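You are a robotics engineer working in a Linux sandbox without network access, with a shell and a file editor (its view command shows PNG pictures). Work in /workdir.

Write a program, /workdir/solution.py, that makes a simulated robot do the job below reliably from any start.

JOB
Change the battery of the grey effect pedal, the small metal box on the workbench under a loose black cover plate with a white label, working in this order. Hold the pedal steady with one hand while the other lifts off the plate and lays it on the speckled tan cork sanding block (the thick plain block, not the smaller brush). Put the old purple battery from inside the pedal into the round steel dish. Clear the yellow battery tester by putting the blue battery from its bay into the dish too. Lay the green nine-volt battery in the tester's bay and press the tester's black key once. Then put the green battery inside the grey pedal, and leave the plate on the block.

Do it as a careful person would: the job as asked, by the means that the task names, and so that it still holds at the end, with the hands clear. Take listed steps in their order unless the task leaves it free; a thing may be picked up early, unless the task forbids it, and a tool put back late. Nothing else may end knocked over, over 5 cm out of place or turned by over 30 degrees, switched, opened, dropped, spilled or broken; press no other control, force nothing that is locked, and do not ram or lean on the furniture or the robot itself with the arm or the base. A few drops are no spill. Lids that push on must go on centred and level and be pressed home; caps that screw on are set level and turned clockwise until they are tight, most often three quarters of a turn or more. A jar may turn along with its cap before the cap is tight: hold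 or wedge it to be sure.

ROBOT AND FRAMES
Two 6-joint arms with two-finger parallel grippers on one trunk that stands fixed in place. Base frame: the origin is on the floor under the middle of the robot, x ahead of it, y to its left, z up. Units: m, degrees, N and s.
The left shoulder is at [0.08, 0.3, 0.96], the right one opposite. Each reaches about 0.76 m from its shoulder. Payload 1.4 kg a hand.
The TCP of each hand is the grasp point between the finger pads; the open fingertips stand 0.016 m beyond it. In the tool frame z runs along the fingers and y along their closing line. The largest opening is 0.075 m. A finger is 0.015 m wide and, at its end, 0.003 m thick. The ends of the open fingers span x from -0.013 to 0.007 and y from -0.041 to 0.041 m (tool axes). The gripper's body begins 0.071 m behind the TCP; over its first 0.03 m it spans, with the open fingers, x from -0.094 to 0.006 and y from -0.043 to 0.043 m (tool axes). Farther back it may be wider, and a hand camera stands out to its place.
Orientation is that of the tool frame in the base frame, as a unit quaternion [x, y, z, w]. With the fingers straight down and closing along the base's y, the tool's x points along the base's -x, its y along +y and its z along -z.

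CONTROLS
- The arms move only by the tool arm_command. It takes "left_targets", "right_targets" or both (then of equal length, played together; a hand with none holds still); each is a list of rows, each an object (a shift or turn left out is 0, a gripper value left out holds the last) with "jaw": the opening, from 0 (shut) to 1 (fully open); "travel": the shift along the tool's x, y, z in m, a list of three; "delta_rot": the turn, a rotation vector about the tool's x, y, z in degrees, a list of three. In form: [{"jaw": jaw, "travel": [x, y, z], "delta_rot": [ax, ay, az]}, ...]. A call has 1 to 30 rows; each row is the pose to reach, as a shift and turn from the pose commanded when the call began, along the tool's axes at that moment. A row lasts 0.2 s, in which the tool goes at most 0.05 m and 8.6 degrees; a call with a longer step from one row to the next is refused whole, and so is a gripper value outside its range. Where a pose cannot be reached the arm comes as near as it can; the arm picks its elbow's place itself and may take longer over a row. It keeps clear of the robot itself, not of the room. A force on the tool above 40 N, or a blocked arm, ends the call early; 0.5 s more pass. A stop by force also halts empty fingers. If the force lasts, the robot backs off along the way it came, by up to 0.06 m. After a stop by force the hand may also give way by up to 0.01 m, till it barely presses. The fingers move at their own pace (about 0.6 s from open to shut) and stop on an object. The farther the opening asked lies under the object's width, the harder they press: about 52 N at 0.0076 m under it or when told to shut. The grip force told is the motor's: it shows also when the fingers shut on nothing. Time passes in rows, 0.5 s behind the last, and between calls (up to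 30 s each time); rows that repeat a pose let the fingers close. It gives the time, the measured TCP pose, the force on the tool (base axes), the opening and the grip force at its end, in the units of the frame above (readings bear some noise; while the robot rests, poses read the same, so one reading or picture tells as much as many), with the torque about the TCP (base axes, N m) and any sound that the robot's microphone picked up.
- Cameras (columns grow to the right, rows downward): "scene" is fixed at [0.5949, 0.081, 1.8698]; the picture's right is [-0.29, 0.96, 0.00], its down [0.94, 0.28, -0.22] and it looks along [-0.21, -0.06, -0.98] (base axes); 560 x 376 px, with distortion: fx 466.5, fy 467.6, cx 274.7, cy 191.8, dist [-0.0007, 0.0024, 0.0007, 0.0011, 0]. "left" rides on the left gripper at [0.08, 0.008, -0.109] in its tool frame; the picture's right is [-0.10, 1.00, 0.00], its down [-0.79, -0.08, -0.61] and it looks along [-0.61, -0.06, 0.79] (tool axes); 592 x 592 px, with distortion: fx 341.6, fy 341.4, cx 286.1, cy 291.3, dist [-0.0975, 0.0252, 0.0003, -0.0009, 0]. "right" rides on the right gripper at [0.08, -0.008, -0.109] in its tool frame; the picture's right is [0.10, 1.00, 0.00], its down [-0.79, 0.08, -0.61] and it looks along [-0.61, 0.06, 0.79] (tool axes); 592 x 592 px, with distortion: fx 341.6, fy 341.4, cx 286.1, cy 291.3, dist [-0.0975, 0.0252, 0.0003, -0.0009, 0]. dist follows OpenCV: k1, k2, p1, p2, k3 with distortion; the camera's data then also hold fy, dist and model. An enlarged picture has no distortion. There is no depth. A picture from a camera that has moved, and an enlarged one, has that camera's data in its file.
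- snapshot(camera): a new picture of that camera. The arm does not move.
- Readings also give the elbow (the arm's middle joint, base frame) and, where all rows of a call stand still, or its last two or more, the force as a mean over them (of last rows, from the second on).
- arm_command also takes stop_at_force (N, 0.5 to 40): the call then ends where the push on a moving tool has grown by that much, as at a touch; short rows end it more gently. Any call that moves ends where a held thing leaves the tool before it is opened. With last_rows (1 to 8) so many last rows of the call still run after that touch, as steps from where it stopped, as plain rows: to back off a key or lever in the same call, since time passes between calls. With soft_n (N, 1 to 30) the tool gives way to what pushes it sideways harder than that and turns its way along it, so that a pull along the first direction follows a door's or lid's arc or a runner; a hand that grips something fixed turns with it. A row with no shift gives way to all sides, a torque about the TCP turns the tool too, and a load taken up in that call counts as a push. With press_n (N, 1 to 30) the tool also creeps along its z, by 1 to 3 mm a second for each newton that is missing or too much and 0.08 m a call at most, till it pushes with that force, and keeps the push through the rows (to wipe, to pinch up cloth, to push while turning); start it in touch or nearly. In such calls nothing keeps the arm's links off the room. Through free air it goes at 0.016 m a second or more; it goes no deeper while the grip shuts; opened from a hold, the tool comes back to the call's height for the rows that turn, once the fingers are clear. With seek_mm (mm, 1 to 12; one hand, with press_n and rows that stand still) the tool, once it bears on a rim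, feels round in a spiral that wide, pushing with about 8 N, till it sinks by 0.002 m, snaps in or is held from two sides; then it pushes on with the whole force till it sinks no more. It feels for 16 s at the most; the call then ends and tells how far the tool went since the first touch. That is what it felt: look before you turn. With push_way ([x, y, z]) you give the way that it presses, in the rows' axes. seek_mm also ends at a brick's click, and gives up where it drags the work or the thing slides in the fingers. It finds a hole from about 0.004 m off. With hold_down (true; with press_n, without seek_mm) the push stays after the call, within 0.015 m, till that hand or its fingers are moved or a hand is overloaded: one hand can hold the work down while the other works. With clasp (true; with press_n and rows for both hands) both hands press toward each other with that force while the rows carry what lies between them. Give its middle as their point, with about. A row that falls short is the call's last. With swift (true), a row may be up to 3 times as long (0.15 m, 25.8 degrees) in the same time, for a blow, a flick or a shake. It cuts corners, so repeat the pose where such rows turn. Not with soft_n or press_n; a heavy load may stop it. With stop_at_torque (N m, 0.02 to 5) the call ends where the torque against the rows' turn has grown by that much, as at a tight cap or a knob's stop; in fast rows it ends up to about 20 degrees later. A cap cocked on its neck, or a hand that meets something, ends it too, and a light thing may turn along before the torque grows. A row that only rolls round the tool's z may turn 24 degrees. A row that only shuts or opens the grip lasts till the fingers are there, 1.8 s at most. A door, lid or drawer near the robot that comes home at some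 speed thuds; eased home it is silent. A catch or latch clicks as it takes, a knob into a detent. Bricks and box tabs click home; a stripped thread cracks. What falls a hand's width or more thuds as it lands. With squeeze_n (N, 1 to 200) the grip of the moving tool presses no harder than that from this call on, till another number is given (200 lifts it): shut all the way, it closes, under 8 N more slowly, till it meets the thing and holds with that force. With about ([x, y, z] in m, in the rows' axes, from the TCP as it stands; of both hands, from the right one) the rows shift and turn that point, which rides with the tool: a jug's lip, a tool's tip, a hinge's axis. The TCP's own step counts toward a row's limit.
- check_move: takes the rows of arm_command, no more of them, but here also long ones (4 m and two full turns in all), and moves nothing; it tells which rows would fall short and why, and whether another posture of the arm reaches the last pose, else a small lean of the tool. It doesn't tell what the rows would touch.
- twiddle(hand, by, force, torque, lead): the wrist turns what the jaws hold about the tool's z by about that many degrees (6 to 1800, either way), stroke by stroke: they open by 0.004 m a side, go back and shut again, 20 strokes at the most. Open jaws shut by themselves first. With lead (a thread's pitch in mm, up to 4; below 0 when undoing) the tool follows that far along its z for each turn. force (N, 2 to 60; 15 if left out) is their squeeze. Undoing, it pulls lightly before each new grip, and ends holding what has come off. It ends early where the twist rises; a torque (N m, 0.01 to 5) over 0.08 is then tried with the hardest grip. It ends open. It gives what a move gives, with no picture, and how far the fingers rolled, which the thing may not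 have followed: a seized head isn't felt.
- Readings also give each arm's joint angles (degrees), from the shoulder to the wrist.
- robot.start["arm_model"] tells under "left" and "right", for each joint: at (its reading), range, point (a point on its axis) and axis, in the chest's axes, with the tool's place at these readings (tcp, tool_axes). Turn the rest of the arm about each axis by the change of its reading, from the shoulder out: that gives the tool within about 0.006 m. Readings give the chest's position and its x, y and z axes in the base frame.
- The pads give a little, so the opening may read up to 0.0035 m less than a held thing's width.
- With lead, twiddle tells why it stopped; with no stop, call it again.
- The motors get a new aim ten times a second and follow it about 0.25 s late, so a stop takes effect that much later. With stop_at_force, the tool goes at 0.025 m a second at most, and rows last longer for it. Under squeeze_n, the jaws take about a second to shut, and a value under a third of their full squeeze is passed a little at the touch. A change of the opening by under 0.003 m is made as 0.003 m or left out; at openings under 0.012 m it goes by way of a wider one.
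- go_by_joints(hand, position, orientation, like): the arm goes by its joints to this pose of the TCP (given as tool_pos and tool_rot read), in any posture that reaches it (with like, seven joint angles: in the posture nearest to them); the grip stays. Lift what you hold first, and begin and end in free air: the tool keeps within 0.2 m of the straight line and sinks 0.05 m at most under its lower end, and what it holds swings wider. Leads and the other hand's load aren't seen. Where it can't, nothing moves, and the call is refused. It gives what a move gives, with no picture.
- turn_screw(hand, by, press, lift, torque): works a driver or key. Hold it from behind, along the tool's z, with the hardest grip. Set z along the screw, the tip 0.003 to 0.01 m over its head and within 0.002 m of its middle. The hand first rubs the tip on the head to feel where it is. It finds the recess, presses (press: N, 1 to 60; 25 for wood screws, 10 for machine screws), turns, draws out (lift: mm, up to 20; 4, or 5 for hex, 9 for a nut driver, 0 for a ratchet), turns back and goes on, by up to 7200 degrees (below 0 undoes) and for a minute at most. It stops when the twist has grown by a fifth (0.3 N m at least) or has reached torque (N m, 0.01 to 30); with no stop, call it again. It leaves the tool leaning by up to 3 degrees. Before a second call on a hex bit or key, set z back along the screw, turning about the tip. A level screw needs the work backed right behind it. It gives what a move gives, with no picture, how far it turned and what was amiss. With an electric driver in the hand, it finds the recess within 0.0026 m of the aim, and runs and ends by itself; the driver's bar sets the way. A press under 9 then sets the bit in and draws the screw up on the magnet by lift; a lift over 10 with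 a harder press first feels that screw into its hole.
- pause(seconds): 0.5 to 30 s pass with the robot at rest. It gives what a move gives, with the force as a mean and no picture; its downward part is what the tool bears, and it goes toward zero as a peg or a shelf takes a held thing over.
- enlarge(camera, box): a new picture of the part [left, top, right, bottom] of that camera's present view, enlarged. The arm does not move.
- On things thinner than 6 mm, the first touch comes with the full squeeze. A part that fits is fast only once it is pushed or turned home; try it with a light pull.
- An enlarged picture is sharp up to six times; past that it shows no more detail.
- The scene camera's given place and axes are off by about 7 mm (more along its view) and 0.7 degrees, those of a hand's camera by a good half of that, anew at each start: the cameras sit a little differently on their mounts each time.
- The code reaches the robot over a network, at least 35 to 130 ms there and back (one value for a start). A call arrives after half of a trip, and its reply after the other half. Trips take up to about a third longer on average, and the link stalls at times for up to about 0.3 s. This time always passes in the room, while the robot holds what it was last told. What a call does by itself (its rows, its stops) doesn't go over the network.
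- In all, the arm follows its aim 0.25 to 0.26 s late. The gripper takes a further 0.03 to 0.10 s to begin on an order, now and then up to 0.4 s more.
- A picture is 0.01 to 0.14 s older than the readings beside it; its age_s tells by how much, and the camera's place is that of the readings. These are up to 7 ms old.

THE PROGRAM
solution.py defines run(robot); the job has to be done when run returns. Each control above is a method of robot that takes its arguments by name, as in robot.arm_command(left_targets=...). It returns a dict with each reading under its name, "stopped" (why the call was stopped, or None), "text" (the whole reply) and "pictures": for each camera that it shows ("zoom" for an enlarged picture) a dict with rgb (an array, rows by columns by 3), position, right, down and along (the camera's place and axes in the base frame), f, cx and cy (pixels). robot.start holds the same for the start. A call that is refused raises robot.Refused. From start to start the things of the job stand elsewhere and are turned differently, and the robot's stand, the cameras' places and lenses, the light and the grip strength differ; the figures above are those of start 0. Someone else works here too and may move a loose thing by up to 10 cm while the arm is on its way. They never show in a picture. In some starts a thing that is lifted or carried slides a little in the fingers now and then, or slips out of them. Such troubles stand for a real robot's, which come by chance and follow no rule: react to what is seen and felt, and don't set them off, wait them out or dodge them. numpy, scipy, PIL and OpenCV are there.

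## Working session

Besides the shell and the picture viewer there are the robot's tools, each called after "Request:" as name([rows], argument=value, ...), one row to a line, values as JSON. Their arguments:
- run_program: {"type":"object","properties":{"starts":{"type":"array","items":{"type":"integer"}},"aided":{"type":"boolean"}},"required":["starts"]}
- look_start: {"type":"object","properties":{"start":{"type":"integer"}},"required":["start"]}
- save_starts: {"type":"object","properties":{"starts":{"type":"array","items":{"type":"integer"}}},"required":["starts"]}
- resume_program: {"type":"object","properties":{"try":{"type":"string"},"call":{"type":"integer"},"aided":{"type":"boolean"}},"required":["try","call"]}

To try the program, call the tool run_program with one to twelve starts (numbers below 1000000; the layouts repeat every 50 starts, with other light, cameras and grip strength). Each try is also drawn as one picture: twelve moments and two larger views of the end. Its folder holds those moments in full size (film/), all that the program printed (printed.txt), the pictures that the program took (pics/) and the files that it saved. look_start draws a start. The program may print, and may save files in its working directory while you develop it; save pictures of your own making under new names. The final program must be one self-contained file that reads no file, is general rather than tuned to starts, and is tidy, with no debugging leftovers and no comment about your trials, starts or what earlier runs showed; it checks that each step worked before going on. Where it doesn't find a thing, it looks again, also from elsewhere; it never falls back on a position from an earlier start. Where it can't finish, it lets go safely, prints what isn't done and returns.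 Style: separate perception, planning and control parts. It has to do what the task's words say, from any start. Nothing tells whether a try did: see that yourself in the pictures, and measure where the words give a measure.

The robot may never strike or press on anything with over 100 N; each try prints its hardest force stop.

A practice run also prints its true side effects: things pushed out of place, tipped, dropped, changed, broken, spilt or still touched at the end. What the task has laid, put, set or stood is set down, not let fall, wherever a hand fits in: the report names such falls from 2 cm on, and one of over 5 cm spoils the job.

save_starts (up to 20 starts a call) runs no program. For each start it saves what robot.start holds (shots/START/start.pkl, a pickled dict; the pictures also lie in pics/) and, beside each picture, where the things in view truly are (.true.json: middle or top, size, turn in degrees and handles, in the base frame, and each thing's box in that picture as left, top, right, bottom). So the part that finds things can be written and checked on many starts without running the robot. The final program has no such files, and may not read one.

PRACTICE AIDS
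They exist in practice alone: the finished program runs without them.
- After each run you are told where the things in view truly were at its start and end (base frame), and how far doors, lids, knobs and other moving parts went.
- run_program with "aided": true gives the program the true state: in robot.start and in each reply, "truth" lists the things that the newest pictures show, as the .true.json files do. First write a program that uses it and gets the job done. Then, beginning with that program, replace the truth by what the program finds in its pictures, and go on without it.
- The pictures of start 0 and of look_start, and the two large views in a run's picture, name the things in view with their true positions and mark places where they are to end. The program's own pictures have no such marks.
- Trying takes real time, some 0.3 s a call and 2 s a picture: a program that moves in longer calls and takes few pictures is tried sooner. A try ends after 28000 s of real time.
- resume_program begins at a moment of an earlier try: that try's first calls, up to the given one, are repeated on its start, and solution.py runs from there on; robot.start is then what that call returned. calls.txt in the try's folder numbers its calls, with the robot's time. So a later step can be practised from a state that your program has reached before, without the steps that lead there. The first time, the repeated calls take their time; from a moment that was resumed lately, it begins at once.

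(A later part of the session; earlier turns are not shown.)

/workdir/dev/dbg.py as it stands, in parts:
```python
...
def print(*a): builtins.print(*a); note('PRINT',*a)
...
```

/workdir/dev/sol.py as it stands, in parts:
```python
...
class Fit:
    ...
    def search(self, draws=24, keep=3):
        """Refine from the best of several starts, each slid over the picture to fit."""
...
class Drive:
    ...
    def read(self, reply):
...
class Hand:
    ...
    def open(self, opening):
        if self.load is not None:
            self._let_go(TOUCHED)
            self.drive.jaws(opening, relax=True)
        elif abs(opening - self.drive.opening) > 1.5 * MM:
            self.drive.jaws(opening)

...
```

View /workdir/runs/041_start203/film.png

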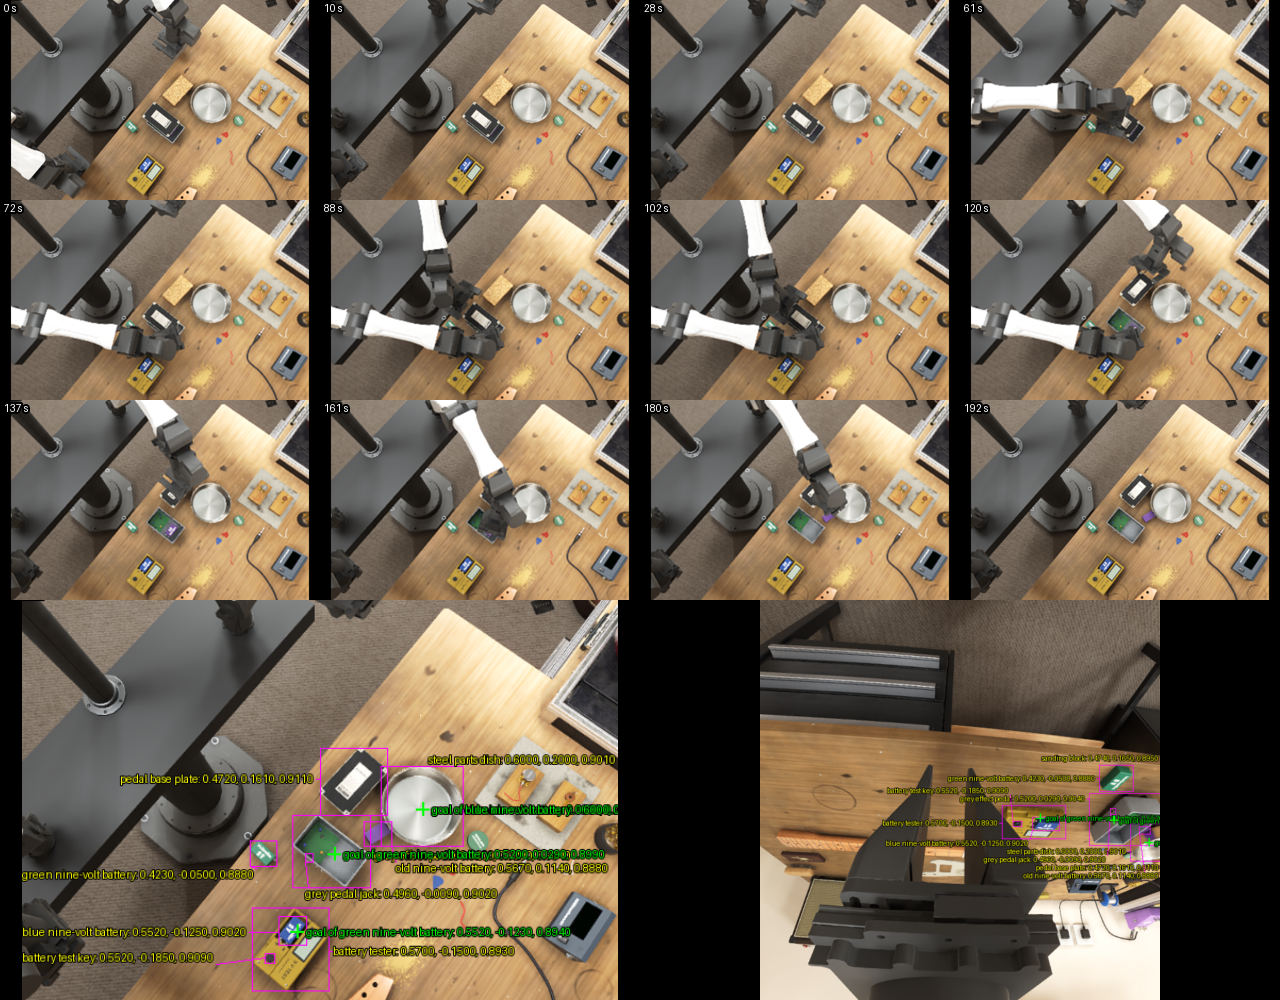

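```bash
cd /workdir && grep -n "INJECTED DROP purple" -B8 -A62 runs/041_start207/trace.txt | grep -vE "look|steer" | cut -c1-170; echo ======; grep -n "INJECTED DROP purple" -B8 -A62 runs/041_start210/trace.txt | grep -vE "look|steer" | cut -c1-170
```

```text
113-   #85 t=152 left rows=1 jaw=0.0 [499.  -14.5 918.6] w=25.1 g=52 F= [ 4.  -2.5  1.3]
114-   #86 t=154 left rows=6  [498.4 -13.6 956.6] w=25.1 g=52 F= [-6.4  2.7 -2.4]
116-     grip [ 5.  -0.4 17.5]  yaw -80 pitch 40 roll 0 load tilt [-0.2  0.1]
117- approach left dish cost 0.00 at [566.2 125.5 918.6] yaw 29 pitch 40 roll 0 open 30
118-   #88 t=160 left rows=25  [560.  125.4 995.4] w=24.7 g=52 F= [ 5.3 -3.   0.9]
119-   #89 t=162 left rows=1 jaw=36.7 [559.1 125.  994.5] w=36.9 g=0 F= [ 0.4 -0.2 -0.8]
120-   #90 t=164 left rows=1 jaw=0.0 [559.2 125.2 994.6] w=0.0 g=40 F= [ 0.5 -1.2  0.8]
121:PRINT INJECTED DROP purple battery at 0.98
122-   #91 t=164 left rows=2  [560.2 127.  995.9] w=0.0 g=40 F= [ 4.7 -2.5  0.2]
123-PRINT Trying again: the purple battery slipped out of the left hand.
124-MOVE purple battery
125-INSPECT purple battery
126-   #92 t=167 left rows=9  [ 536.2  136.4 1000.6] w=0.0 g=40 F= [ 2.3 -1.7  0.4]
128- plan 0.1s ('left purple battery cost 0.66 at [566.6 126.8 917.1] yaw -49 pitch 34 roll -2 open 68', '->', 'dish', '')
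129-   #94 t=171 left rows=1 jaw=68.0 [ 535.2  137.1 1001.7] w=67.6 g=0 F= [-1.7 -0.7 -2.7]
130- approach left purple battery cost 0.66 at [566.6 126.8 917.1] yaw -49 pitch 34 roll -2 open 68
131-   #95 t=173 left rows=8  [566.1 132.1 960.4] w=67.6 g=0 F= [-5.9  1.1 -1.8]
133-   #97 t=175 left rows=3  [565.8 129.1 948.6] w=67.6 g=0 F= [-2.2  1.4  0.5]
136-   #99 t=177 left rows=2  [562.9 127.2 943.8] w=67.6 g=0 F= [ 2.  -0.3  0.1]
139-   #101 t=179 left rows=4  [563.8 127.2 932.4] w=67.6 g=0 F= [ 5.  -1.2  0.6]
140-  lowered; off by [ 1.  -0.2 -0.8] () {'slack': inf}
143-   #103 t=182 left rows=5  [563.2 127.3 911.2] w=67.6 g=0 F= [ 6.7 -2.6  1. ]
144-  lowered; off by [ 0.2 -0.  -2.8] (0.0, np.float64(0.004468917915660027)) {}
145-   #104 t=183 left rows=1 jaw=0.0 [563.6 127.6 910.9] w=47.1 g=52 F= [ 2.7 -0.2  1.1]
146-   #105 t=185 left rows=6  [563.5 127.5 943.8] w=47.1 g=52 F= [-0.6  0.7  0.1]
148-     grip [ 2.2 -0.1 12.1]  yaw -49 pitch 32 roll -2 load tilt [-0.8  1.2]
149- approach left dish cost 0.19 at [534.  168.9 913.3] yaw -60 pitch 33 roll -1 open 52
150-   #107 t=188 left rows=7  [546.8 154.8 972.7] w=0.0 g=36 F= [-0.2 -0.8 -0.3] stopped=stopped in row 5 (left hand): the held thing left the tool; the commanded pose i
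151-   #108 t=188 left rows=1 jaw=0.0 [546.8 154.8 972.7] w=0.0 g=36 F= [ 1.6 -0.2  0.6]
152-PRINT Trying again: the purple battery slipped out of the left hand.
153-MOVE purple battery
154-INSPECT purple battery
155-   #109 t=191 left rows=10  [ 525.9  156.4 1005.4] w=0.0 g=36 F= [ 7.3 -1.7  2.9]
157- plan 0.1s ('left purple battery cost 0.48 at [563.4 128.5 916.6] yaw -50 pitch 30 roll -0 open 62', '->', 'dish', '')
158-   #111 t=196 left rows=1 jaw=62.0 [ 525.5  156.  1006.8] w=61.6 g=0 F= [-2.8  0.5 -2.6]
159- approach left purple battery cost 0.48 at [563.4 128.5 916.6] yaw -50 pitch 30 roll -0 open 62
160-   #112 t=198 left rows=9  [561.8 132.  962.8] w=61.6 g=0 F= [ 2.8 -1.6  1.5]
162-   #114 t=202 left rows=3  [561.4 132.8 943.4] w=61.6 g=0 F= [0.5 0.5 2.1]
165-   #116 t=207 left rows=2  [560.3 131.3 941.3] w=61.6 g=0 F= [ 6.7 -1.6  2.8]
168-   #118 t=211 left rows=4  [560.4 131.3 927. ] w=61.6 g=0 F= [ 4.  -0.9  0.9]
169-  lowered; off by [-0.4  0.3 -3.5] () {'slack': inf}
172-   #120 t=216 left rows=4  [561.2 130.5 913.8] w=61.6 g=0 F= [ 1.7 -1.5  1.5]
173-  lowered; off by [ 0.3 -0.6  0.6] (0.0, np.float64(0.0036666666666676693)) {}
174-   #121 t=217 left rows=1 jaw=0.0 [561.2 130.2 913.8] w=47.1 g=52 F= [ 4.6 -1.6  1.5]
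175-   #122 t=219 left rows=6  [560.5 130.5 948.2] w=47.1 g=52 F= [-7.3  1.7 -1.9]
177-     grip [ 4.2 -0.1 14.5]  yaw -49 pitch 30 roll -1 load tilt [-0.2  0.6]
178- approach left dish cost 0.00 at [532.5 126.3 916.6] yaw 30 pitch 31 roll -1 open 52
179-   #124 t=225 left rows=23  [527.7 132.7 977.3] w=47.1 g=52 F= [-2.9  1.7  0. ]
181-     grip [ 4.2 -0.  14.4]  yaw 30 pitch 32 roll -3 load tilt [-2.  -1.2]
182-   #126 t=227 left rows=4  [531.2 130.7 945.2] w=47.1 g=52 F= [-4.1  2.3 -3.1]
======
114-   #83 t=140 left rows=1 jaw=0.0 [498.1 -10.2 919.4] w=24.9 g=57 F= [ 7.  -3.1  1.5]
115-   #84 t=142 left rows=6  [498.4 -10.  963.9] w=24.9 g=57 F= [-2.8  1.3 -1.4]
117-     grip [-0.3 -0.5 19.5]  yaw -80 pitch 36 roll 1 load tilt [1.3 0.9]
118- approach left dish cost 0.00 at [508.7 122.2 917.8] yaw -30 pitch 35 roll -0 open 30
119-   #86 t=146 left rows=13  [522.1 134.  978.4] w=24.8 g=57 F= [ 4.9 -1.2  1.6]
120-   #87 t=148 left rows=1 jaw=36.8 [520.7 133.4 977.7] w=36.9 g=0 F= [ 0.   0.8 -0.1]
121-   #88 t=149 left rows=1 jaw=0.0 [520.8 133.6 977.7] w=0.0 g=44 F= [-0.3 -0.3  0.8]
122:PRINT INJECTED DROP purple battery at 0.98
123-   #89 t=150 left rows=2  [522.4 134.2 979.7] w=0.0 g=44 F= [ 1.  -0.9 -0.3]
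124-PRINT Trying again: the purple battery slipped out of the left hand.
125-MOVE purple battery
126-INSPECT purple battery
127-   #90 t=151 left rows=5  [ 508.5  133.5 1009.6] w=0.0 g=44 F= [-5.8  3.4 -3.3]
129- plan 0.2s ('left purple battery cost 1.21 at [507.6 110.1 916.1] yaw -39 pitch 27 roll 12 open 35', '->', 'dish', '')
130-   #92 t=156 left rows=1 jaw=35.0 [ 508.9  134.  1010.1] w=35.0 g=0 F= [-0.8  0.7 -0.8]
131- approach left purple battery cost 1.21 at [507.6 110.1 916.1] yaw -39 pitch 27 roll 12 open 35
132-   #93 t=158 left rows=7  [525.8 127.3 965.2] w=35.0 g=0 F= [ 6.8 -2.7  2.8]
134-PRINT Trying again: the purple battery is not where it was.
135-   #95 t=164 left rows=20  [ 286.   351.4 1058.7] w=35.0 g=0 F= [ 2.  -0.5  1.8]
136-  survey #96 1.0s pla 0.75/206 e[-13.9 -16.    0.7]-1 | ped 0.91/228 e[-15.1 -15.3   0. ]-0 | tes 0.80/198 e[-16.3 -14.7   0. ]-1 | dis 0.98/180 e[-12.8 -15.6  -0. ] 
137-MOVE purple battery
138-INSPECT purple battery
139-   #97 t=170 left rows=19  [ 512.1  129.  1011.2] w=35.0 g=0 F= [0.  0.2 1.8]
141- plan 0.1s ('left purple battery cost 1.87 at [506.8 106.5 919.3] yaw 42 pitch 35 roll 0 open 68', '->', 'dish', '')
142-   #99 t=175 left rows=1 jaw=68.0 [ 512.4  128.6 1009.5] w=68.0 g=0 F= [-2.1  0.9 -1.1]
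143- approach left purple battery cost 1.87 at [506.8 106.5 919.3] yaw 42 pitch 35 roll 0 open 68
144-   #100 t=178 left rows=12  [524.9 123.  962.2] w=68.0 g=0 F= [0.6 0.  1.3]
146-   #102 t=179 left rows=3  [523.7 123.5 944.3] w=68.0 g=0 F= [1.7 0.3 2.3]
149-   #104 t=181 left rows=2  [523.8 124.2 944. ] w=68.0 g=0 F= [-3.9  2.6 -0.5]
150-   #105 t=182 left rows=2  [523.9 124.4 944.1] w=68.0 g=0 F= [-3.   2.3 -0.9]
151-   #106 t=183 left rows=2  [523.9 124.4 944. ] w=68.0 g=0 F= [-2.7  1.5 -0.8]
152-   #107 t=184 left rows=2  [523.6 124.1 943.8] w=68.0 g=0 F= [1.  0.6 1. ]
155-   #109 t=185 left rows=2  [523.7 124.3 943.7] w=68.0 g=0 F= [-1.7  0.8  0.3]
156-   #110 t=186 left rows=2  [523.7 124.3 943.7] w=68.0 g=0 F= [-2.7  1.5  0. ]
157-   #111 t=187 left rows=2  [523.7 124.3 943.7] w=68.0 g=0 F= [-1.5  1.  -0.8]
158-   #112 t=188 left rows=2  [523.7 124.3 943.6] w=68.0 g=0 F= [-2.2  1.6  0.5]
161-   #114 t=189 left rows=2  [523.7 124.6 943.7] w=68.0 g=0 F= [-3.   1.8 -0.8]
162-   #115 t=190 left rows=2  [523.7 124.5 943.6] w=68.0 g=0 F= [-2.5  2.  -0.3]
163-   #116 t=191 left rows=2  [523.8 124.5 943.6] w=68.0 g=0 F= [-3.2  1.3 -1.1]
164-   #117 t=192 left rows=2  [523.8 124.5 943.6] w=68.0 g=0 F= [-2.9  1.9 -1.4]
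167-   #119 t=193 left rows=2  [522.8 124.9 943.2] w=68.0 g=0 F= [-10.2   6.9  -3.1]
168-   #120 t=194 left rows=2  [522.9 125.7 943.6] w=68.0 g=0 F= [0.6 1.6 0.5]
171-   #122 t=196 left rows=4  [525.5 124.4 932.1] w=68.0 g=0 F= [ 6.1 -2.8  0.7]
172-  lowered; off by [ 3.1 -1.8  1.7] () {'slack': inf}
175-   #124 t=197 left rows=2  [520.8 127.4 929.8] w=68.0 g=0 F= [ 6.4 -3.2  1.1]
176-   #125 t=198 left rows=2  [521.4 126.5 929.7] w=68.0 g=0 F= [-1.1  0.9 -2.3]
177-   #126 t=199 left rows=2  [523.3 125.8 930.1] w=68.0 g=0 F= [ 4.7 -2.9  0.4]
180-   #128 t=201 left rows=4  [526.1 124.4 918.4] w=68.0 g=0 F= [ 3.2 -3.2  1.5]
181-  lowered; off by [ 3.  -1.5  1.6] (0.0, np.float64(0.0026666666666678163)) {}
182-   #129 t=202 left rows=1 jaw=0.0 [526.  124.6 918. ] w=44.8 g=57 F= [0.2 0.3 0.4]
183-   #130 t=204 left rows=6  [527.5 124.1 953.4] w=44.8 g=56 F= [-6.   2.8 -1.9]
```

```bash
cd /workdir && ls runs/041_start207/ | head -30; sed -n 86,135p runs/041_start207/calls.txt | cut -c1-200
```

```text
calls.txt
film
film.png
looks.pkl
pics
printed.txt
solution.py
trace.txt
v005_scene.jpg
v008_left.jpg
v012_right.jpg
v014_right.jpg
v016_right.jpg
v019_right.jpg
v021_right.jpg
v025_right.jpg
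v027_right.jpg
v031_left.jpg
v033_left.jpg
v035_left.jpg
v039_left.jpg
v045_left.jpg
v051_left.jpg
v054_left.jpg
v057_left.jpg
v059_left.jpg
v061_left.jpg
v069_left.jpg
v071_scene.jpg
v073_right.jpg
86 154.1 s arm_command
87 154.2 s snapshot
88 160.5 s arm_command
89 162.4 s arm_command
90 163.5 s arm_command
91 164.5 s arm_command
92 167.0 s arm_command
93 167.1 s snapshot
94 171.0 s arm_command
95 173.3 s arm_command
96 173.4 s snapshot
97 175.1 s arm_command
98 175.2 s snapshot
99 177.0 s arm_command
100 177.1 s snapshot
101 179.1 s arm_command
102 179.3 s snapshot
103 181.5 s arm_command
104 183.0 s arm_command
105 184.9 s arm_command
106 185.0 s snapshot
107 187.7 s arm_command
108 188.5 s arm_command
109 191.3 s arm_command
110 191.4 s snapshot
111 196.0 s arm_command
112 198.4 s arm_command
113 198.6 s snapshot
114 202.4 s arm_command
115 202.6 s snapshot
116 206.9 s arm_command
117 207.1 s snapshot
118 211.2 s arm_command
119 211.3 s snapshot
120 215.5 s arm_command
121 217.1 s arm_command
122 218.9 s arm_command
123 219.1 s snapshot
124 224.9 s arm_command
125 225.1 s snapshot
126 227.0 s arm_command
127 227.1 s snapshot
128 230.4 s arm_command
129 232.2 s arm_command
130 234.1 s arm_command
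131 236.9 s arm_command
132 237.0 s snapshot
133 244.5 s arm_command
134 248.6 s arm_command
135 248.7 s snapshot
```

```bash
cd /workdir && wc -l src/*.py && cat src/42_grasps.py
```

```text
   113 src/10_geometry.py
   334 src/20_shapes.py
   359 src/30_vision.py
   171 src/32_search.py
   309 src/34_scene.py
    87 src/40_arm_model.py
   137 src/41_goals.py
   386 src/42_grasps.py
   111 src/60_drive.py
   213 src/62_hand.py
   186 src/64_lookout.py
   293 src/70_job.py
  2699 total
# ======================================================================================
# Planning: grasps, places and routes
# ======================================================================================

SAFE_HEIGHT = BENCH + 0.062
TIP = np.array([0.75, 0.0, 16.0]) * MM
Move = collections.namedtuple("Move", "cost hand anchor tool opening")
Move.__doc__ = "A tool pose in the frame of the thing `anchor`, and the opening to go with it."


@functools.lru_cache(None)
def fingertips(pitch, depth, level):
    """The tool pose whose fingers reach `depth` below z = 0, centred on x = 0 at z = -level."""
    R = lean(0, pitch)
    outline = np.array([(6.5, 0, -40), (6.5, 0, 16), (-5, 0, 16), (-49, 0, -32)]) * MM @ R.T
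    height = -depth - outline[:, 2].min()
    above = outline[:, 2] + height + level
    crossings = [(x * above[k + 1] - outline[k + 1, 0] * above[k]) / (above[k + 1] - above[k])
                 for k, x in enumerate(outline[:3, 0]) if above[k] * above[k + 1] < 0]
    return Pose((-np.mean(crossings), 0, height), R)


def grasps(thing, skews=(0,), few=False):
    """Ways to take a box from above: their costs, and the tool's poses in the box's frame.

    A box that leans steeply has more than one face that looks up.
    """
    ups = np.flatnonzero(np.abs(thing.pose.R[2]) > 0.55)
    costs, grips = zip(*(way for up in ups for way in grasps_over(thing, up, skews, few)))
    return np.array(costs), Pose.stack(grips)


def grasps_over(thing, up, skews, few):
    axes, half = upright(thing, up)
    thin = half[2] < 3 * MM
    if thin:
        to_bench = max(1, round((thing.pose.p[2] + half[2] - BENCH) / MM - 0.8, 1))
        depths = {min(11, to_bench): 0, min(8, to_bench): 0.4}
    else:
        depths = {5: 0.6} if few else {11: 0, 8: 0.15, 6: 0.5, 4.5: 1.0}
    for quarter, skew in itertools.product(range(4), skews):
        length, width = half[quarter % 2], 2 * half[1 - quarter % 2]
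        if width > OPENING - 2 * MM:
            continue
        frame = axes @ Pose(R=turn(Z, 90 * quarter + skew))
        shifts = range(-50, 51, 2) if thin else (0, -7, 7) if length > 0.02 and not few else (0,)
        for pitch, depth, shift in itertools.product(range(-30, 60, 5), depths, shifts):
            tool = fingertips(pitch, depth * MM, min(half[2], depth * MM / 2))
            # Swung far ahead, the hand's camera has only a grazing view.
            cost = (depths[depth] + (pitch / 50) ** 2 + (max(0, pitch - 30) / 12) ** 2
                    + abs(skew) / 12 + (0.012 if thin else 0.04) * abs(shift))
            yield cost, frame @ tool.shifted((shift * MM, 0, half[2]))


def seated(grip):
    """A grip once the shutting fingers have centred the thing and turned it square to them."""
    seat = grip.inverse()
    axis = seat.R[:, np.argmax(np.abs(seat.R[1]))]
    square = Rotation.align_vectors([Y], [axis * np.sign(axis[1])])[0].as_matrix()
    return Pose(seat.p * [1, 0, 1], square @ seat.R).inverse()


def width_at(thing, grip):
    return 2 * thing.shape.extent[np.argmax(np.abs(grip.R[:, 1]))]


def openings(thing, grip, spares):
    return {min(OPENING, round(width_at(thing, grip) + spare * MM, 4)) for spare in spares}


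def cost_of(move):
    return move.cost if move else np.inf


class Planner:
    """Chooses tool poses that an arm reaches with room around the hand."""

    RELAY = 2.5

    def __init__(self, scene):
        self.scene, self.setbacks, self.places = scene, [], []

    def headroom(self, pose, balls, *but):
        """How far to raise a pose for its balls to be over everything near it."""
        return max(0.0, self.scene.skyline(pose.p, 0.04, *but) + 6 * MM - lowest(balls, pose))

    def lift(self, thing, pose):
        return max(0.02, self.headroom(pose, thing.shape.balls, thing))

    @staticmethod
    def strain(hand, tools, lift):
        """The cost of nearing the arm's limits at each pose or on the way up from it."""
        margin = np.minimum(*(hand.calibration.solve(tools.raised(z))[1] for z in (0, lift)))
        spare = np.minimum(*(hand.calibration.spare(tools.raised(z)) for z in (0, lift)))
        cost = np.maximum(22 - np.minimum(margin, spare), 0) ** 2 / 220
        cost += np.maximum(9 - spare, 0) ** 2 / 4
        return np.where((margin > 4) & (spare > 0), cost, np.inf)

    def wariness(self, tools):
        """The cost of being like a tool pose that led to a mishap."""
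        return sum(2.5 * np.exp(-((tools.p - failed.p) ** 2).sum(-1) / 0.02 ** 2
                                - ((tools.R - failed.R) ** 2).sum((-2, -1)) / 0.3)
                   for failed in self.setbacks)

    def ranked(self, hand, anchor, costs, tools, lift, obstacles, widths, limit=np.inf):
        """Moves in the order of their cost, which grows as the gaps beside the hand narrow.

        `tools` are in the anchor's frame; `widths(tool)` gives the openings to choose from.
        """
        placed = anchor.pose @ tools
        costs, ready = costs + self.strain(hand, placed, lift) + self.wariness(placed), []
        for k in np.argsort(costs)[:400]:
            while ready and ready[0][0] <= costs[k]:
                yield heapq.heappop(ready)[2]
            if costs[k] >= limit:
                break
            options = [(np.inf, 0)]
            for opening in widths(tools[k]):
                balls = hand_balls(opening, hand.sign)
                gap = clearance(balls, placed[k].raised(3 * MM), obstacles, 7 * MM) / MM
                if gap > 0.7 and clearance(balls, placed[k], obstacles, MM) > -0.2 * MM:
                    options.append((costs[k] + (7 - gap) ** 2 / 12, opening))
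            cost, opening = min(options)
            if cost < limit and any(thing.spine for thing in obstacles):
                way = Pose.stack([placed[k].raised(z) for z in (0, lift + 0.02)])
                postures = hand.calibration.solve(way)[0]
                cost += max(hand.drive.model.jostling(q, obstacles) for q in postures)
            if cost < limit:
                heapq.heappush(ready, (cost, k, Move(cost, hand, anchor, tools[k], opening)))
        for _, _, move in sorted(ready):
            yield move

    def skews(self, thing):
        """The angles by which a battery has room to turn as the fingers shut on it."""
        others = self.scene.standing(thing)

        def has_room(angle):
            turned = Pose(thing.pose.p, turn(Z, angle) @ thing.pose.R).raised(3 * MM)
            return clearance(thing.shape.balls, turned, others, floor=False) > 1.5 * MM

        return [0, *filter(has_room, (-20, -10, 10, 20))] if thing.shape.colour else [0]

    def picks(self, hand, thing, costs, grips, screens=(), limit=np.inf):
        others = [t for t in self.scene.standing() if t.name != thing.name]

        def widths(grip):
            """The openings from which the fingers shut on the thing with nothing else between."""
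            def free(opening):
                balls, tool = hand_balls(opening, hand.sign), thing.pose @ grip
                return clearance(balls, tool.raised(MM), others, MM, floor=False) > -0.2 * MM

            steps = sorted(openings(thing, grip, (1, 5, 9, 14, 20)))
            return list(itertools.takewhile(free, steps) if thing.shape.colour else steps)[1:]

        obstacles = others + list(screens) + [thing] * bool(thing.shape.colour)
        lift = self.lift(thing, thing.pose)
        return self.ranked(hand, thing, costs, grips, lift, obstacles, widths, limit)

    def tippy(self, thing):
        """The plate all but fills the open hand; a fingertip that lands on it can tip it over."""
        return thing is self.scene.plate and thing.top > BENCH + 8 * MM

    def run_up(self, move, screens):
        """From where to slide the fingers round a tippy thing, as a shift in its frame.

        The shift is zero for other things, and where there is no room beyond the thing's end.
        """
        hand, thing = move.hand, move.anchor
        if self.tippy(thing):
            points = (thing.pose @ move.tool)(hand_balls(move.opening, hand.sign)[:, :3])
            along = thing.pose.local(points[points[:, 2] < thing.top + 5 * MM])[:, 0]
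            way = np.sign(along.mean())
            shift = X * way * (thing.shape.extent[0] + 7 * MM - (way * along).min())
            start = Pose.stack([move.tool.shifted(shift)])
            if any(self.ranked(hand, thing, np.zeros(1), start, 0.02,
                               self.scene.standing() + list(screens), lambda _: (move.opening,))):
                return shift
        return np.zeros(3)

    def place(self, hand, thing, grip, goal, screens=(), limit=np.inf):
        """The best way to set down a thing held at `grip` (the tool's pose in its frame)."""
        costs, spots = goal.spots(thing)
        if not len(costs):
            return None
        lift = self.lift(thing, goal.anchor.pose @ spots[0])
        return next(self.ranked(hand, goal.anchor, costs, spots @ grip, lift,
                                self.scene.standing(thing) + list(screens),
                                lambda _: openings(thing, grip, goal.spares), limit), None)

    def transfer(self, hands, thing, goal, screens=(), least_lean=0):
        """The best pick that also lets the hand set the thing down at the goal, or None."""
        choice, limit, (costs, grips) = None, np.inf, grasps(thing, self.skews(thing))
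        costs[-(thing.pose @ grips).R[:, 2, 2] > math.cos(math.radians(least_lean))] = np.inf
        for hand in hands:
            for pick in self.picks(hand, thing, costs, grips, screens):
                if pick.cost >= limit:
                    break
                cost = pick.cost + 3 * (self.tippy(thing) and not self.run_up(pick, screens).any())
                place = self.place(hand, thing, seated(pick.tool), goal, screens, limit - cost)
                if place:
                    limit = cost + place.cost
                    choice = pick._replace(cost=limit)
        return choice

    def stops(self, near=None):
        """Bare places on the bench, in all headings; if `near` a place, only the best few."""
        def cost(place):
            xy, room = place
            way = 0 if near is None else np.linalg.norm(xy - near[:2])
            return 4 * max(0, 1 - room / 0.06) + 8 * way

        places = sorted(self.places, key=cost)[:None if near is None else 24]
        return [(cost(place), place[0], yaw) for place in places for yaw in range(0, 360, 30)]

    def relay(self, hands, thing, goal, limit):
        """A stop on the bench that gets the thing to the goal in two carries, or None.

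        The first carry may have begun.
        """
        costs, grips = grasps(thing, few=True)
        carrier = next((hand for hand in hands if hand.load is thing), None)
        if carrier:
            costs, grips = np.r_[costs, np.inf], Pose.stack([*grips, carrier.grip])
        legs = np.full((2, len(hands), len(costs)), np.inf)
        for (h, hand), k in itertools.product(enumerate(hands), np.flatnonzero(costs < np.inf)):
            first = not carrier and next(self.picks(hand, thing, costs[[k]], grips[[k]]), None)
            second = self.place(hand, thing, grips[k], goal, limit=8)
            legs[:, h, k] = cost_of(first), costs[k] + cost_of(second)
        if carrier:
            legs[0, hands.index(carrier), -1] = 0.0
        stops, bench = self.stops(), OnBench(self.scene, [])
        if not stops:
            return None
        rests = Pose.stack([bench.lying(thing, *xy, 0, yaw) for _, xy, yaw in stops])
        placed = bench.anchor.pose @ rests
        strains = np.array([self.strain(hand, placed[:, None] @ grips, 0.03) for hand in hands])
        least = (legs[:, :, None] + strains).min((1, 3)).sum(0)
        bounds = [self.RELAY + stop[0] for stop in stops] + least
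        choice = None
        for k in np.argsort(bounds)[:250]:
            if bounds[k] >= limit:
                break
            cost = self.RELAY + stops[k][0] + bench.crowding(thing, rests[k], 0.012)
            for leg in legs:
                picks = [self.picks(hand, thing.at(placed[k]), leg[h], grips, limit=limit - cost)
                         for h, hand in enumerate(hands) if cost < limit]
                cost += min([cost_of(next(moves, None)) for moves in picks], default=np.inf)
            if cost < limit:
                limit, choice = cost, OnBench(self.scene, [stops[k]])
        return choice

    def next_carry(self, hands, thing, goal, detours):
        """The pick to make next and its goal, which may be a stop on the way; or None."""
        if goal.flat and abs(thing.pose.R[2, 2]) < 0.7 and detours < 3:
            stop = RolledFlat(self.scene, self.stops(thing.pose.p))
            pick = self.transfer(hands, thing, stop)
            if pick:
                return pick, stop
        goal.forget()
        pick = self.transfer(hands, thing, goal)
        limit = cost_of(pick) - 2 * detours
        if thing.shape.colour and limit > 6:
            stop = self.relay(hands, thing, goal, limit)
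            if stop is None and pick is None:
                stop = OnBench(self.scene, self.stops(np.array([0.45, 0.0])))
            first = stop and self.transfer(hands, thing, stop)
            if first:
                return first, stop
        return pick and (pick, goal)

    def set_down(self, hands, carrier, stop, goal, screens):
        """Where and how the carrier can put its load: as planned, or else as best it can."""
        thing = carrier.load
        choices = (lambda: stop, lambda: goal,
                   lambda: thing.shape.colour and self.relay(hands, thing, goal, np.inf),
                   lambda: OnBench(self.scene, self.stops(thing.pose.p)))
        for choice in filter(None, (choose() for choose in choices)):
            choice.forget()
            move = self.place(carrier, thing, carrier.grip, choice, screens)
            if move:
                return move, choice
        return None

    def hold(self, hand, pick):
        """A pinch on the pedal's end wall or corner that leaves the other hand room for its pick.

        A corner slips out of fingers that lie flat on it or askew.
        """
        spots = [((56.2 * sx, 32.2 * sy), math.degrees(math.atan2(sy, sx)) + skew, pitch, 9,
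                  0.3 + (skew / 11) ** 4 + (max(0, pitch - 45) / 8) ** 2)
                 for sx, sy, skew, pitch in itertools.product((1, -1), (1, -1), range(-16, 17, 8),
                                                              range(10, 60, 5))]
        spots += [((59.5 * sx, y), 0, pitch, depth, 0.3 + (9 - depth) / 4)
                  for sx, y, pitch, depth in itertools.product((1, -1), range(-16, 17, 8),
                                                               range(10, 60, 5), (9, 7))]
        costs, tools = [], []
        for (xy, heading, pitch, depth, cost), way in itertools.product(spots, (90, -90)):
            costs.append(cost + (pitch / 60) ** 2)
            tools.append(Pose(np.array([*xy, 24]) * MM, turn(Z, heading + way))
                         @ fingertips(pitch, depth * MM, 0.0))
        picking = pick.anchor.pose @ pick.tool
        obstacles = self.scene.standing() + [pick.hand.obstacle(picking.raised(z), pick.opening)
                                             for z in (0, 0.05)]
        return next(self.ranked(hand, self.scene.pedal, np.array(costs), Pose.stack(tools), 0.02,
                                obstacles, lambda _: (0.018, 0.022, 0.026)), None)

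    def hold_and_pick(self, hands, goal):
        """The best pair of a hold on the pedal and a pick of the plate, or None."""
        plate, choice, limit = self.scene.plate, None, np.inf
        goal.forget()
        for hand, holder in itertools.permutations(hands):
            crossing = 1.5 * (hand.sign * goal.anchor.pose.p[1] < 0)
            for least_lean in (0, 28, 38, 48):
                draft = self.transfer([hand], plate, goal, least_lean=least_lean)
                if draft is None or crossing + draft.cost + 1 > limit:
                    break
                hold = self.hold(holder, draft)
                pick = hold and self.transfer([hand], plate, goal,
                                              [holder.obstacle(hold.anchor.pose @ hold.tool, 0.01)])
                if pick and crossing + hold.cost + pick.cost < limit:
                    choice, limit = (hold, pick), crossing + hold.cost + pick.cost
        return choice

    def press(self, hand):
        """The shut fingertips on the middle of the tester's key."""
        tester = self.scene.tester
        yaws, pitches = np.mgrid[-60:61:15, 5:50:5].reshape(2, -1)
        tools = Pose.stack([Pose(KEY, turn(Z, yaw - tester.pose.yaw)) @ fingertips(pitch, 0.0, -MM)
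                            for yaw, pitch in zip(yaws, pitches)])
        return next(self.ranked(hand, tester, (pitches / 30) ** 2 + (yaws / 150) ** 2, tools, 0.02,
                                self.scene.standing(tester), lambda _: (0.0,)), None)

    @staticmethod
    def viewpoint(hand, point, distance, swing=0.0, screens=()):
        """Joint angles from which the hand's camera has a good look at a point, or None."""
        bearing = math.degrees(math.atan2(*(point - hand.drive.model.points[0])[1::-1]))
        for share, pitch in itertools.product((1, 0), range(0, 45, 4)):
            R = lean(0.6 * bearing + share * swing, pitch)
            tool = Pose(point - R @ [0.028, 0, distance], R)
            tool = tool.raised(max(0, SAFE_HEIGHT + 0.015 - lowest(hand.balls(), tool)))
            q, margin = hand.calibration.solve(tool)
            if (min(margin, hand.calibration.spare(tool)) > 10
                    and hand.drive.model.jostling(q, screens) < 2):
                return q
        return None

    @staticmethod
    def route(hand, goal, screens):
        """Joint waypoints to a place above `goal`, over the things and clear of the other hand.

        To gain room, the hand may first back away from the other one, and cross higher up.
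        A load is given room to slide down in the fingers.
        """
        balls, calibration, best = hand.balls(), hand.calibration, (np.inf, None)
        safe = SAFE_HEIGHT + 13 * MM * (hand.load is not None)
        away = unit((hand.pose.p - screens[0].pose.p) * [1, 1, 0])

        def risen(q, height):
            while lowest(balls, calibration.pose(q)) < height and q[1] > -60:
                q = q - np.eye(6)[1] * 0.4
            return q

        def intrusion(a, b):
            span = np.abs(b - a).max()
            gaps = [clearance(balls, calibration.pose(q), screens, 0.015, floor=False)
                    for q in np.linspace(a, b, 2 + int(span / 3))]
            return np.mean((0.015 - np.array(gaps)) ** 2) / MM ** 2 * span

        backs = (0, 0.025, 0.05) if lowest(balls, hand.pose) > SAFE_HEIGHT - 0.012 else (0,)
        for rise, back in sorted(itertools.product(np.arange(7) * 0.02, backs), key=sum):
            cost, height, start = (rise + back) / MM, safe + rise, hand.drive.q
            if cost >= best[0]:
                break
            if back:
                start, margin = calibration.solve(hand.pose.shifted(away * back))
                if margin <= 5:
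                    continue
            way = [start, risen(start, height), risen(goal, height), risen(goal, safe)]
            dip = min(lowest(balls, calibration.pose(q)) for q in np.linspace(way[1], way[2], 15))
            cost += 100 * max(0.0, safe - 2 * MM - dip) / MM
            cost += sum(map(intrusion, [hand.drive.q, *way], way))
            if cost < best[0]:
                best = cost, way
        return best[1]
```

```bash
cd /workdir && cat src/62_hand.py
```

```text
# ======================================================================================
# Control: a hand with its camera
# ======================================================================================

class Hand:
    """Moves a gripper in true coordinates, and knows what it holds."""

    def __init__(self, robot, side):
        self.robot, self.side, self.sign = robot, side, 1 if side == "left" else -1
        self.drive = Drive(robot, side)
        self.calibration = Calibration(self.drive.model)
        self.mount = self.drive.tool.inverse() @ View(robot.start["pictures"][side]).pose
        self.gains = None
        self.load = self.grip = self.firm_grip = None

    @property
    def pose(self):
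        return self.calibration.pose(self.drive.q)

    def balls(self):
        balls = hand_balls(round(self.drive.opening, 3), self.sign)
        if self.load is None:
            return balls
        load = self.load.shape.balls
        return np.vstack([balls, np.c_[self.grip.local(load[:, :3]), load[:, 3]]])

    def tip_balls(self):
        """The points of the fingers and of their load."""
        balls = self.balls()
        return balls[balls[:, 3] == 0]

    def obstacle(self, pose=None, opening=None):
        """This hand as a thing to keep away from, as it is or as it will be."""
        q = self.drive.q if pose is None else self.calibration.solve(pose)[0]
        return Thing(f"{self.side} hand", hand_shape(opening or self.drive.opening, self.sign),
                     self.calibration.pose(q), self.drive.model.spine(q))

    # Seeing

    def calibrate_mount(self):
        """Fix the camera's place on the hand by where it sees the fingertips."""
        reply = self.robot.enlarge(camera=self.side, box=[156, 150, 426, 420])
        view = View(reply["pictures"]["zoom"])
        view.pose = self.drive.tool.inverse() @ view.pose
        fingers = Thing("fingers", fingers_shape(self.drive.opening), Pose())
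        fit = Fit(view, spread(4.5 * MM, 0.35), [(fingers, spread(0, 0))]).search()
        if fit.quality(fingers) < 0.65:
            return False
        self.mount = fit.camera
        return True

    def view(self):
        picture = self.robot.snapshot(camera=self.side)["pictures"][self.side]
        view = View(picture, 1.0 if self.gains is None else self.gains)
        view.pose = self.pose @ self.mount
        balls = hand_balls(round(self.drive.opening, 3), self.sign)
        x, y, z, radius = balls.T
        fingers, body = radius == 0, (radius > 0) & (x < 0) & (z > -0.1)
        for part in (fingers & (y > 0), fingers & (y < 0), body):
            view.cover(self.pose(balls[part, :3]), balls[part, 3] + 1.5 * MM)
        if self.gains is None:
            self.gains = view.balance()
        return view

    def check_grip(self, view, others):
        """Measure how the load sits in the fingers: it may slide and swing between them."""
        load = self.load.at(self.pose @ self.firm_grip.inverse())
        slopes = np.kron(np.eye(2), self.pose.R)
        slopes[:3, 3:] = np.cross(self.pose.R.T, load.pose.p - self.pose(TIP)).T
        # One picture tells distances worst, so the pick may have been off along the line of sight.
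        depth, fits = np.r_[unit(load.pose.p - view.pose.p) * 2 * MM, 0, 0, 0], []
        for slide, swing in ((1.2 * MM, 2), (5 * MM, 12)):
            play = np.diag(np.r_[slide, 0.8 * MM, slide, np.radians([1.5, swing, 1.5])] ** 2)
            doubt = slopes @ play @ slopes.T + np.outer(depth, depth)
            fits.append(Fit(view, spread(0, 0), [(load, doubt)], others).search(12, 2))
            if fits[0].quality(load) > 0.88 and fits[0].cost < 12:
                break
        firm, loose = (fit.quality(load) - 0.01 * fit.cost for fit in (fits[0], fits[-1]))
        fit = fits[-1] if loose > firm + 0.12 else fits[0]
        if fit.quality(load) > 0.5:
            self.load.pose = fit.pose_of(load)
            self.grip = self.load.pose.inverse() @ self.pose
            if fit is not fits[0]:
                self.firm_grip = self.grip

    def hide_in(self, view):
        """Mark this arm as hiding part of another camera's picture."""
        joints, balls = self.drive.model.forward(self.drive.q)[1], self.balls()
        for k in range(1, 4):
            view.cover(joints[k:k + 2], np.full(2, 0.045))
        x, _, z, _ = balls.T
        for part in (z > -0.06, (z <= -0.06) & (x < 0), x >= 0.02):
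            view.cover(self.pose(balls[part, :3]), balls[part, 3] + 4 * MM)

    # Moving

    def angles(self, pose):
        q, margin = self.calibration.solve(pose)
        if margin < 0.5:
            raise Mishap(f"the {self.side} arm does not reach there")
        return q

    def follow(self, path, speed, free=True):
        """Go through joint waypoints. Near full stretch the arm is given time to come to rest."""
        ends = Pose.stack([self.pose, self.calibration.pose(path[-1])])
        dwell = 5 if self.calibration.spare(ends).min() < 8 else 0
        stopped = self.drive.follow(path, speed, free, dwell)
        if self.load is not None:
            self.load.pose = self.pose @ self.grip.inverse()
            if stopped:
                self.drive.jaws(0.0)
            if not self.has_load():
                lost = self._let_go(TUMBLED)
                raise Slip(f"the {lost.name} slipped out of the {self.side} hand", lost)
        if stopped:
            raise Blocked(f"the {self.side} arm stopped ({stopped})", self)

    def go(self, pose, speed=0.06, free=True):
        """Move the tool along a straight line."""
        count = math.ceil(max(self.pose.gap(pose)[0], MM) / 0.025)
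        way = [self.angles(self.pose.toward(pose, (k + 1) / count)) for k in range(count)]
        self.follow(way, speed, free)

    def rise(self, by, speed=0.06):
        """Straight up as far as the arm reaches, else up at the shoulder."""
        goal = self.pose.raised(by)
        if self.calibration.solve(goal)[1] > 2 and self.calibration.spare(goal) > 5:
            self.go(goal, speed)
        else:
            self.follow([self.drive.q - np.eye(6)[1] * by / 0.008], speed)

    def miss(self, goal):
        """How far a goal is off: across the fingers, along them, in height and in heading."""
        across = unit(goal.R[:, 1] * [1, 1, 0])
        error, along = goal.p - self.pose.p, np.cross(across, Z)
        return np.array([error @ across, error @ along, error[2],
                         math.degrees(math.asin(self.pose.R[:, 1] @ along))])

    def trim(self, goal, tolerance):
        """Small sideways corrections, made at the wrist, where friction matters least."""
        across, scale = unit(goal.R[:, 1] * [1, 1, 0]), np.array([1 / MM, 1 / MM, 0.3 / MM, 1])
        axes = np.array([across, np.cross(across, Z), Z])
        gain, last, height = 0.9, np.zeros(4), self.miss(goal)[2]
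        for _ in range(4):
            miss = self.miss(goal) - [0, 0, height, 0]
            if (np.abs(miss) < 0.6 * np.array([tolerance, 1.5 * tolerance, np.inf, 1.2])).all():
                return
            if miss * scale @ last < -0.5 * last @ last:
                gain /= 2
            last, slopes = miss * scale, self.drive.model.slopes(self.drive.q)[1][:, 3:]
            slopes = scale[:, None] * np.vstack([axes @ slopes[:3], np.degrees(slopes[5])])
            step = np.linalg.solve(slopes.T @ slopes + 0.05 * np.eye(3), slopes.T @ last)
            step = np.r_[0, 0, 0, gain * np.clip(step, -2, 2)]
            self.follow([self.drive.q + step], 0.03, free=False)

    def steer(self, goal, tolerance):
        """Bring the tool closer to a goal; tells whether it was there already."""
        miss, angle = np.abs(self.miss(goal)), self.pose.gap(goal)[1]
        allowed = tolerance, 1.5 * tolerance + 0.5 * MM, 4 * MM, 1.2 + tolerance / MM / 2
        if (miss < allowed).all() and angle < 4:
            return True
        if miss[:3].max() > 4 * MM or angle > 3:
            self.go(goal)
        self.trim(goal, tolerance)
        return False

    def lower(self, point, push=0.0, slack=2 * MM):
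        """Down to a point in the present attitude; gives how far above it the tool ends.

        The arm is soft: aiming `push` lower only makes sure of a touch.
        """
        R, extra, short = self.pose.R, 0.0, np.inf
        for _ in range(3):
            self.go(Pose(point - Z * (push + extra), R), 0.025, free=False)
            last, short = short, self.pose.p[2] - point[2]
            if short < slack or last - short < 2 * MM:
                break
            extra = min(short, 5 * MM)
        return short

    # Gripping

    def _let_go(self, doubt):
        thing, self.load, self.grip, self.firm_grip = self.load, None, None, None
        thing.held, thing.handled, thing.doubt, thing.trust = False, True, doubt, 0.0
        return thing

    def open(self, opening):
        if self.load is not None:
            self._let_go(TOUCHED)
            self.drive.jaws(opening, relax=True)
        elif abs(opening - self.drive.opening) > 1.5 * MM:
            self.drive.jaws(opening)

    def has_load(self, excess=4 * MM):
        return -7 * MM < self.drive.opening - width_at(self.load, self.grip) < excess

    def take(self, thing, squeeze):
        """Shut the fingers on a thing; tells if they have it, and no wall along with it."""
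        opening = self.drive.opening
        self.drive.jaws(0.0, squeeze)
        self.load, self.grip = thing, seated(thing.pose.inverse() @ self.pose)
        if not self.has_load(0.5 * MM):
            self._let_go(TUMBLED)
            self.drive.jaws(opening)
            return False
        # A battery held by its ends is shorter where the fingers are over its terminals.
        missing = max(0.0, width_at(thing, self.grip) - self.drive.opening - MM)
        self.grip = self.firm_grip = self.grip.shifted(-X * abs(self.grip.R[0, 1]) * missing / 2)
        thing.held, thing.outlines = True, None
        return True
```

```bash
cd /workdir && python3 - <<'E'
import glob,re,collections
C=collections.Counter(); n=0; per=collections.Counter()
for d in sorted(glob.glob('runs/0[2-4]*_start*')):
    try: L=open(d+'/printed.txt').read().splitlines()
    except: continue
    r=int(d[5:8])
    if r<26: continue
    n+=1; prev=''
    k=0
    for l in L:
        if 'slipped' in l and 'INJECTED' not in prev:
            C[re.search(r'the (\w+)',l).group(1)]+=1; k+=1
        prev=l
    per[k]+=1
    if not any('is changed' in l for l in L): print(d, any('INJECTED' in l for l in L), [l for l in L if 'Stopping' in l])
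print(n,C,per)
E
```

```text
runs/026_start19 False []
runs/026_start20 False []
runs/026_start22 False []
runs/026_start28 False []
runs/027_start22 False []
runs/027_start28 False []
runs/027_start39 False []
runs/027_start4 False []
runs/028_start51 False ['Stopping: the green battery is not where it was.']
runs/029_start39 False ['Stopping: no hand can take the green battery to the tester.']
runs/031_start72 True ['Stopping: no hand can take the plate to the block.']
runs/031_start73 True ['Stopping: no hand can take the plate to the block.']
runs/031_start74 True ['Stopping: no hand can take the plate to the block.']
runs/031_start76 True ['Stopping: the plate cannot be found.']
runs/031_start78 True ['Stopping: the plate cannot be found.']
runs/031_start80 True ['Stopping: no hand can take the plate to the block.']
runs/032_start74 True ['Stopping: no hand can take the plate to the block.']
runs/032_start76 True ['Stopping: the right arm stopped (right hand out of reach, approached as far as the arm can).']
runs/032_start83 True ['Stopping: no hand can take the plate to the block.']
runs/033_start89 False ['Stopping: the blue battery cannot be found.']
runs/034_start107 False ['Stopping: the green battery is not where it was.']
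runs/036_start127 True ['Stopping: the pedal cannot be found.']
runs/036_start128 True ['Stopping: the pedal cannot be found.']
runs/036_start132 True ['Stopping: no hand can take the green battery to the pedal.']
runs/036_start137 True ['Stopping: the green battery is not where it was.']
runs/037_start150 True ['Stopping: the pedal cannot be found.']
runs/037_start151 True ['Stopping: no hand can take the green battery to the tester.']
runs/037_start153 True ['Stopping: no hand can take the green battery to the tester.']
runs/039_start132 True ['Stopping: no hand can take the green battery to the pedal.']
runs/039_start174 True ['Stopping: no hand can take the green battery to the pedal.']
runs/040_start183 True ['Stopping: no hand can take the purple battery to the dish.']
runs/040_start189 True ['Stopping: the purple battery is not where it was.']
runs/041_start203 True ['Stopping: no hand can take the purple battery to the dish.']
167 Counter({'green': 16, 'purple': 13, 'blue': 13}) Counter({0: 135, 1: 24, 2: 6, 3: 2})
```

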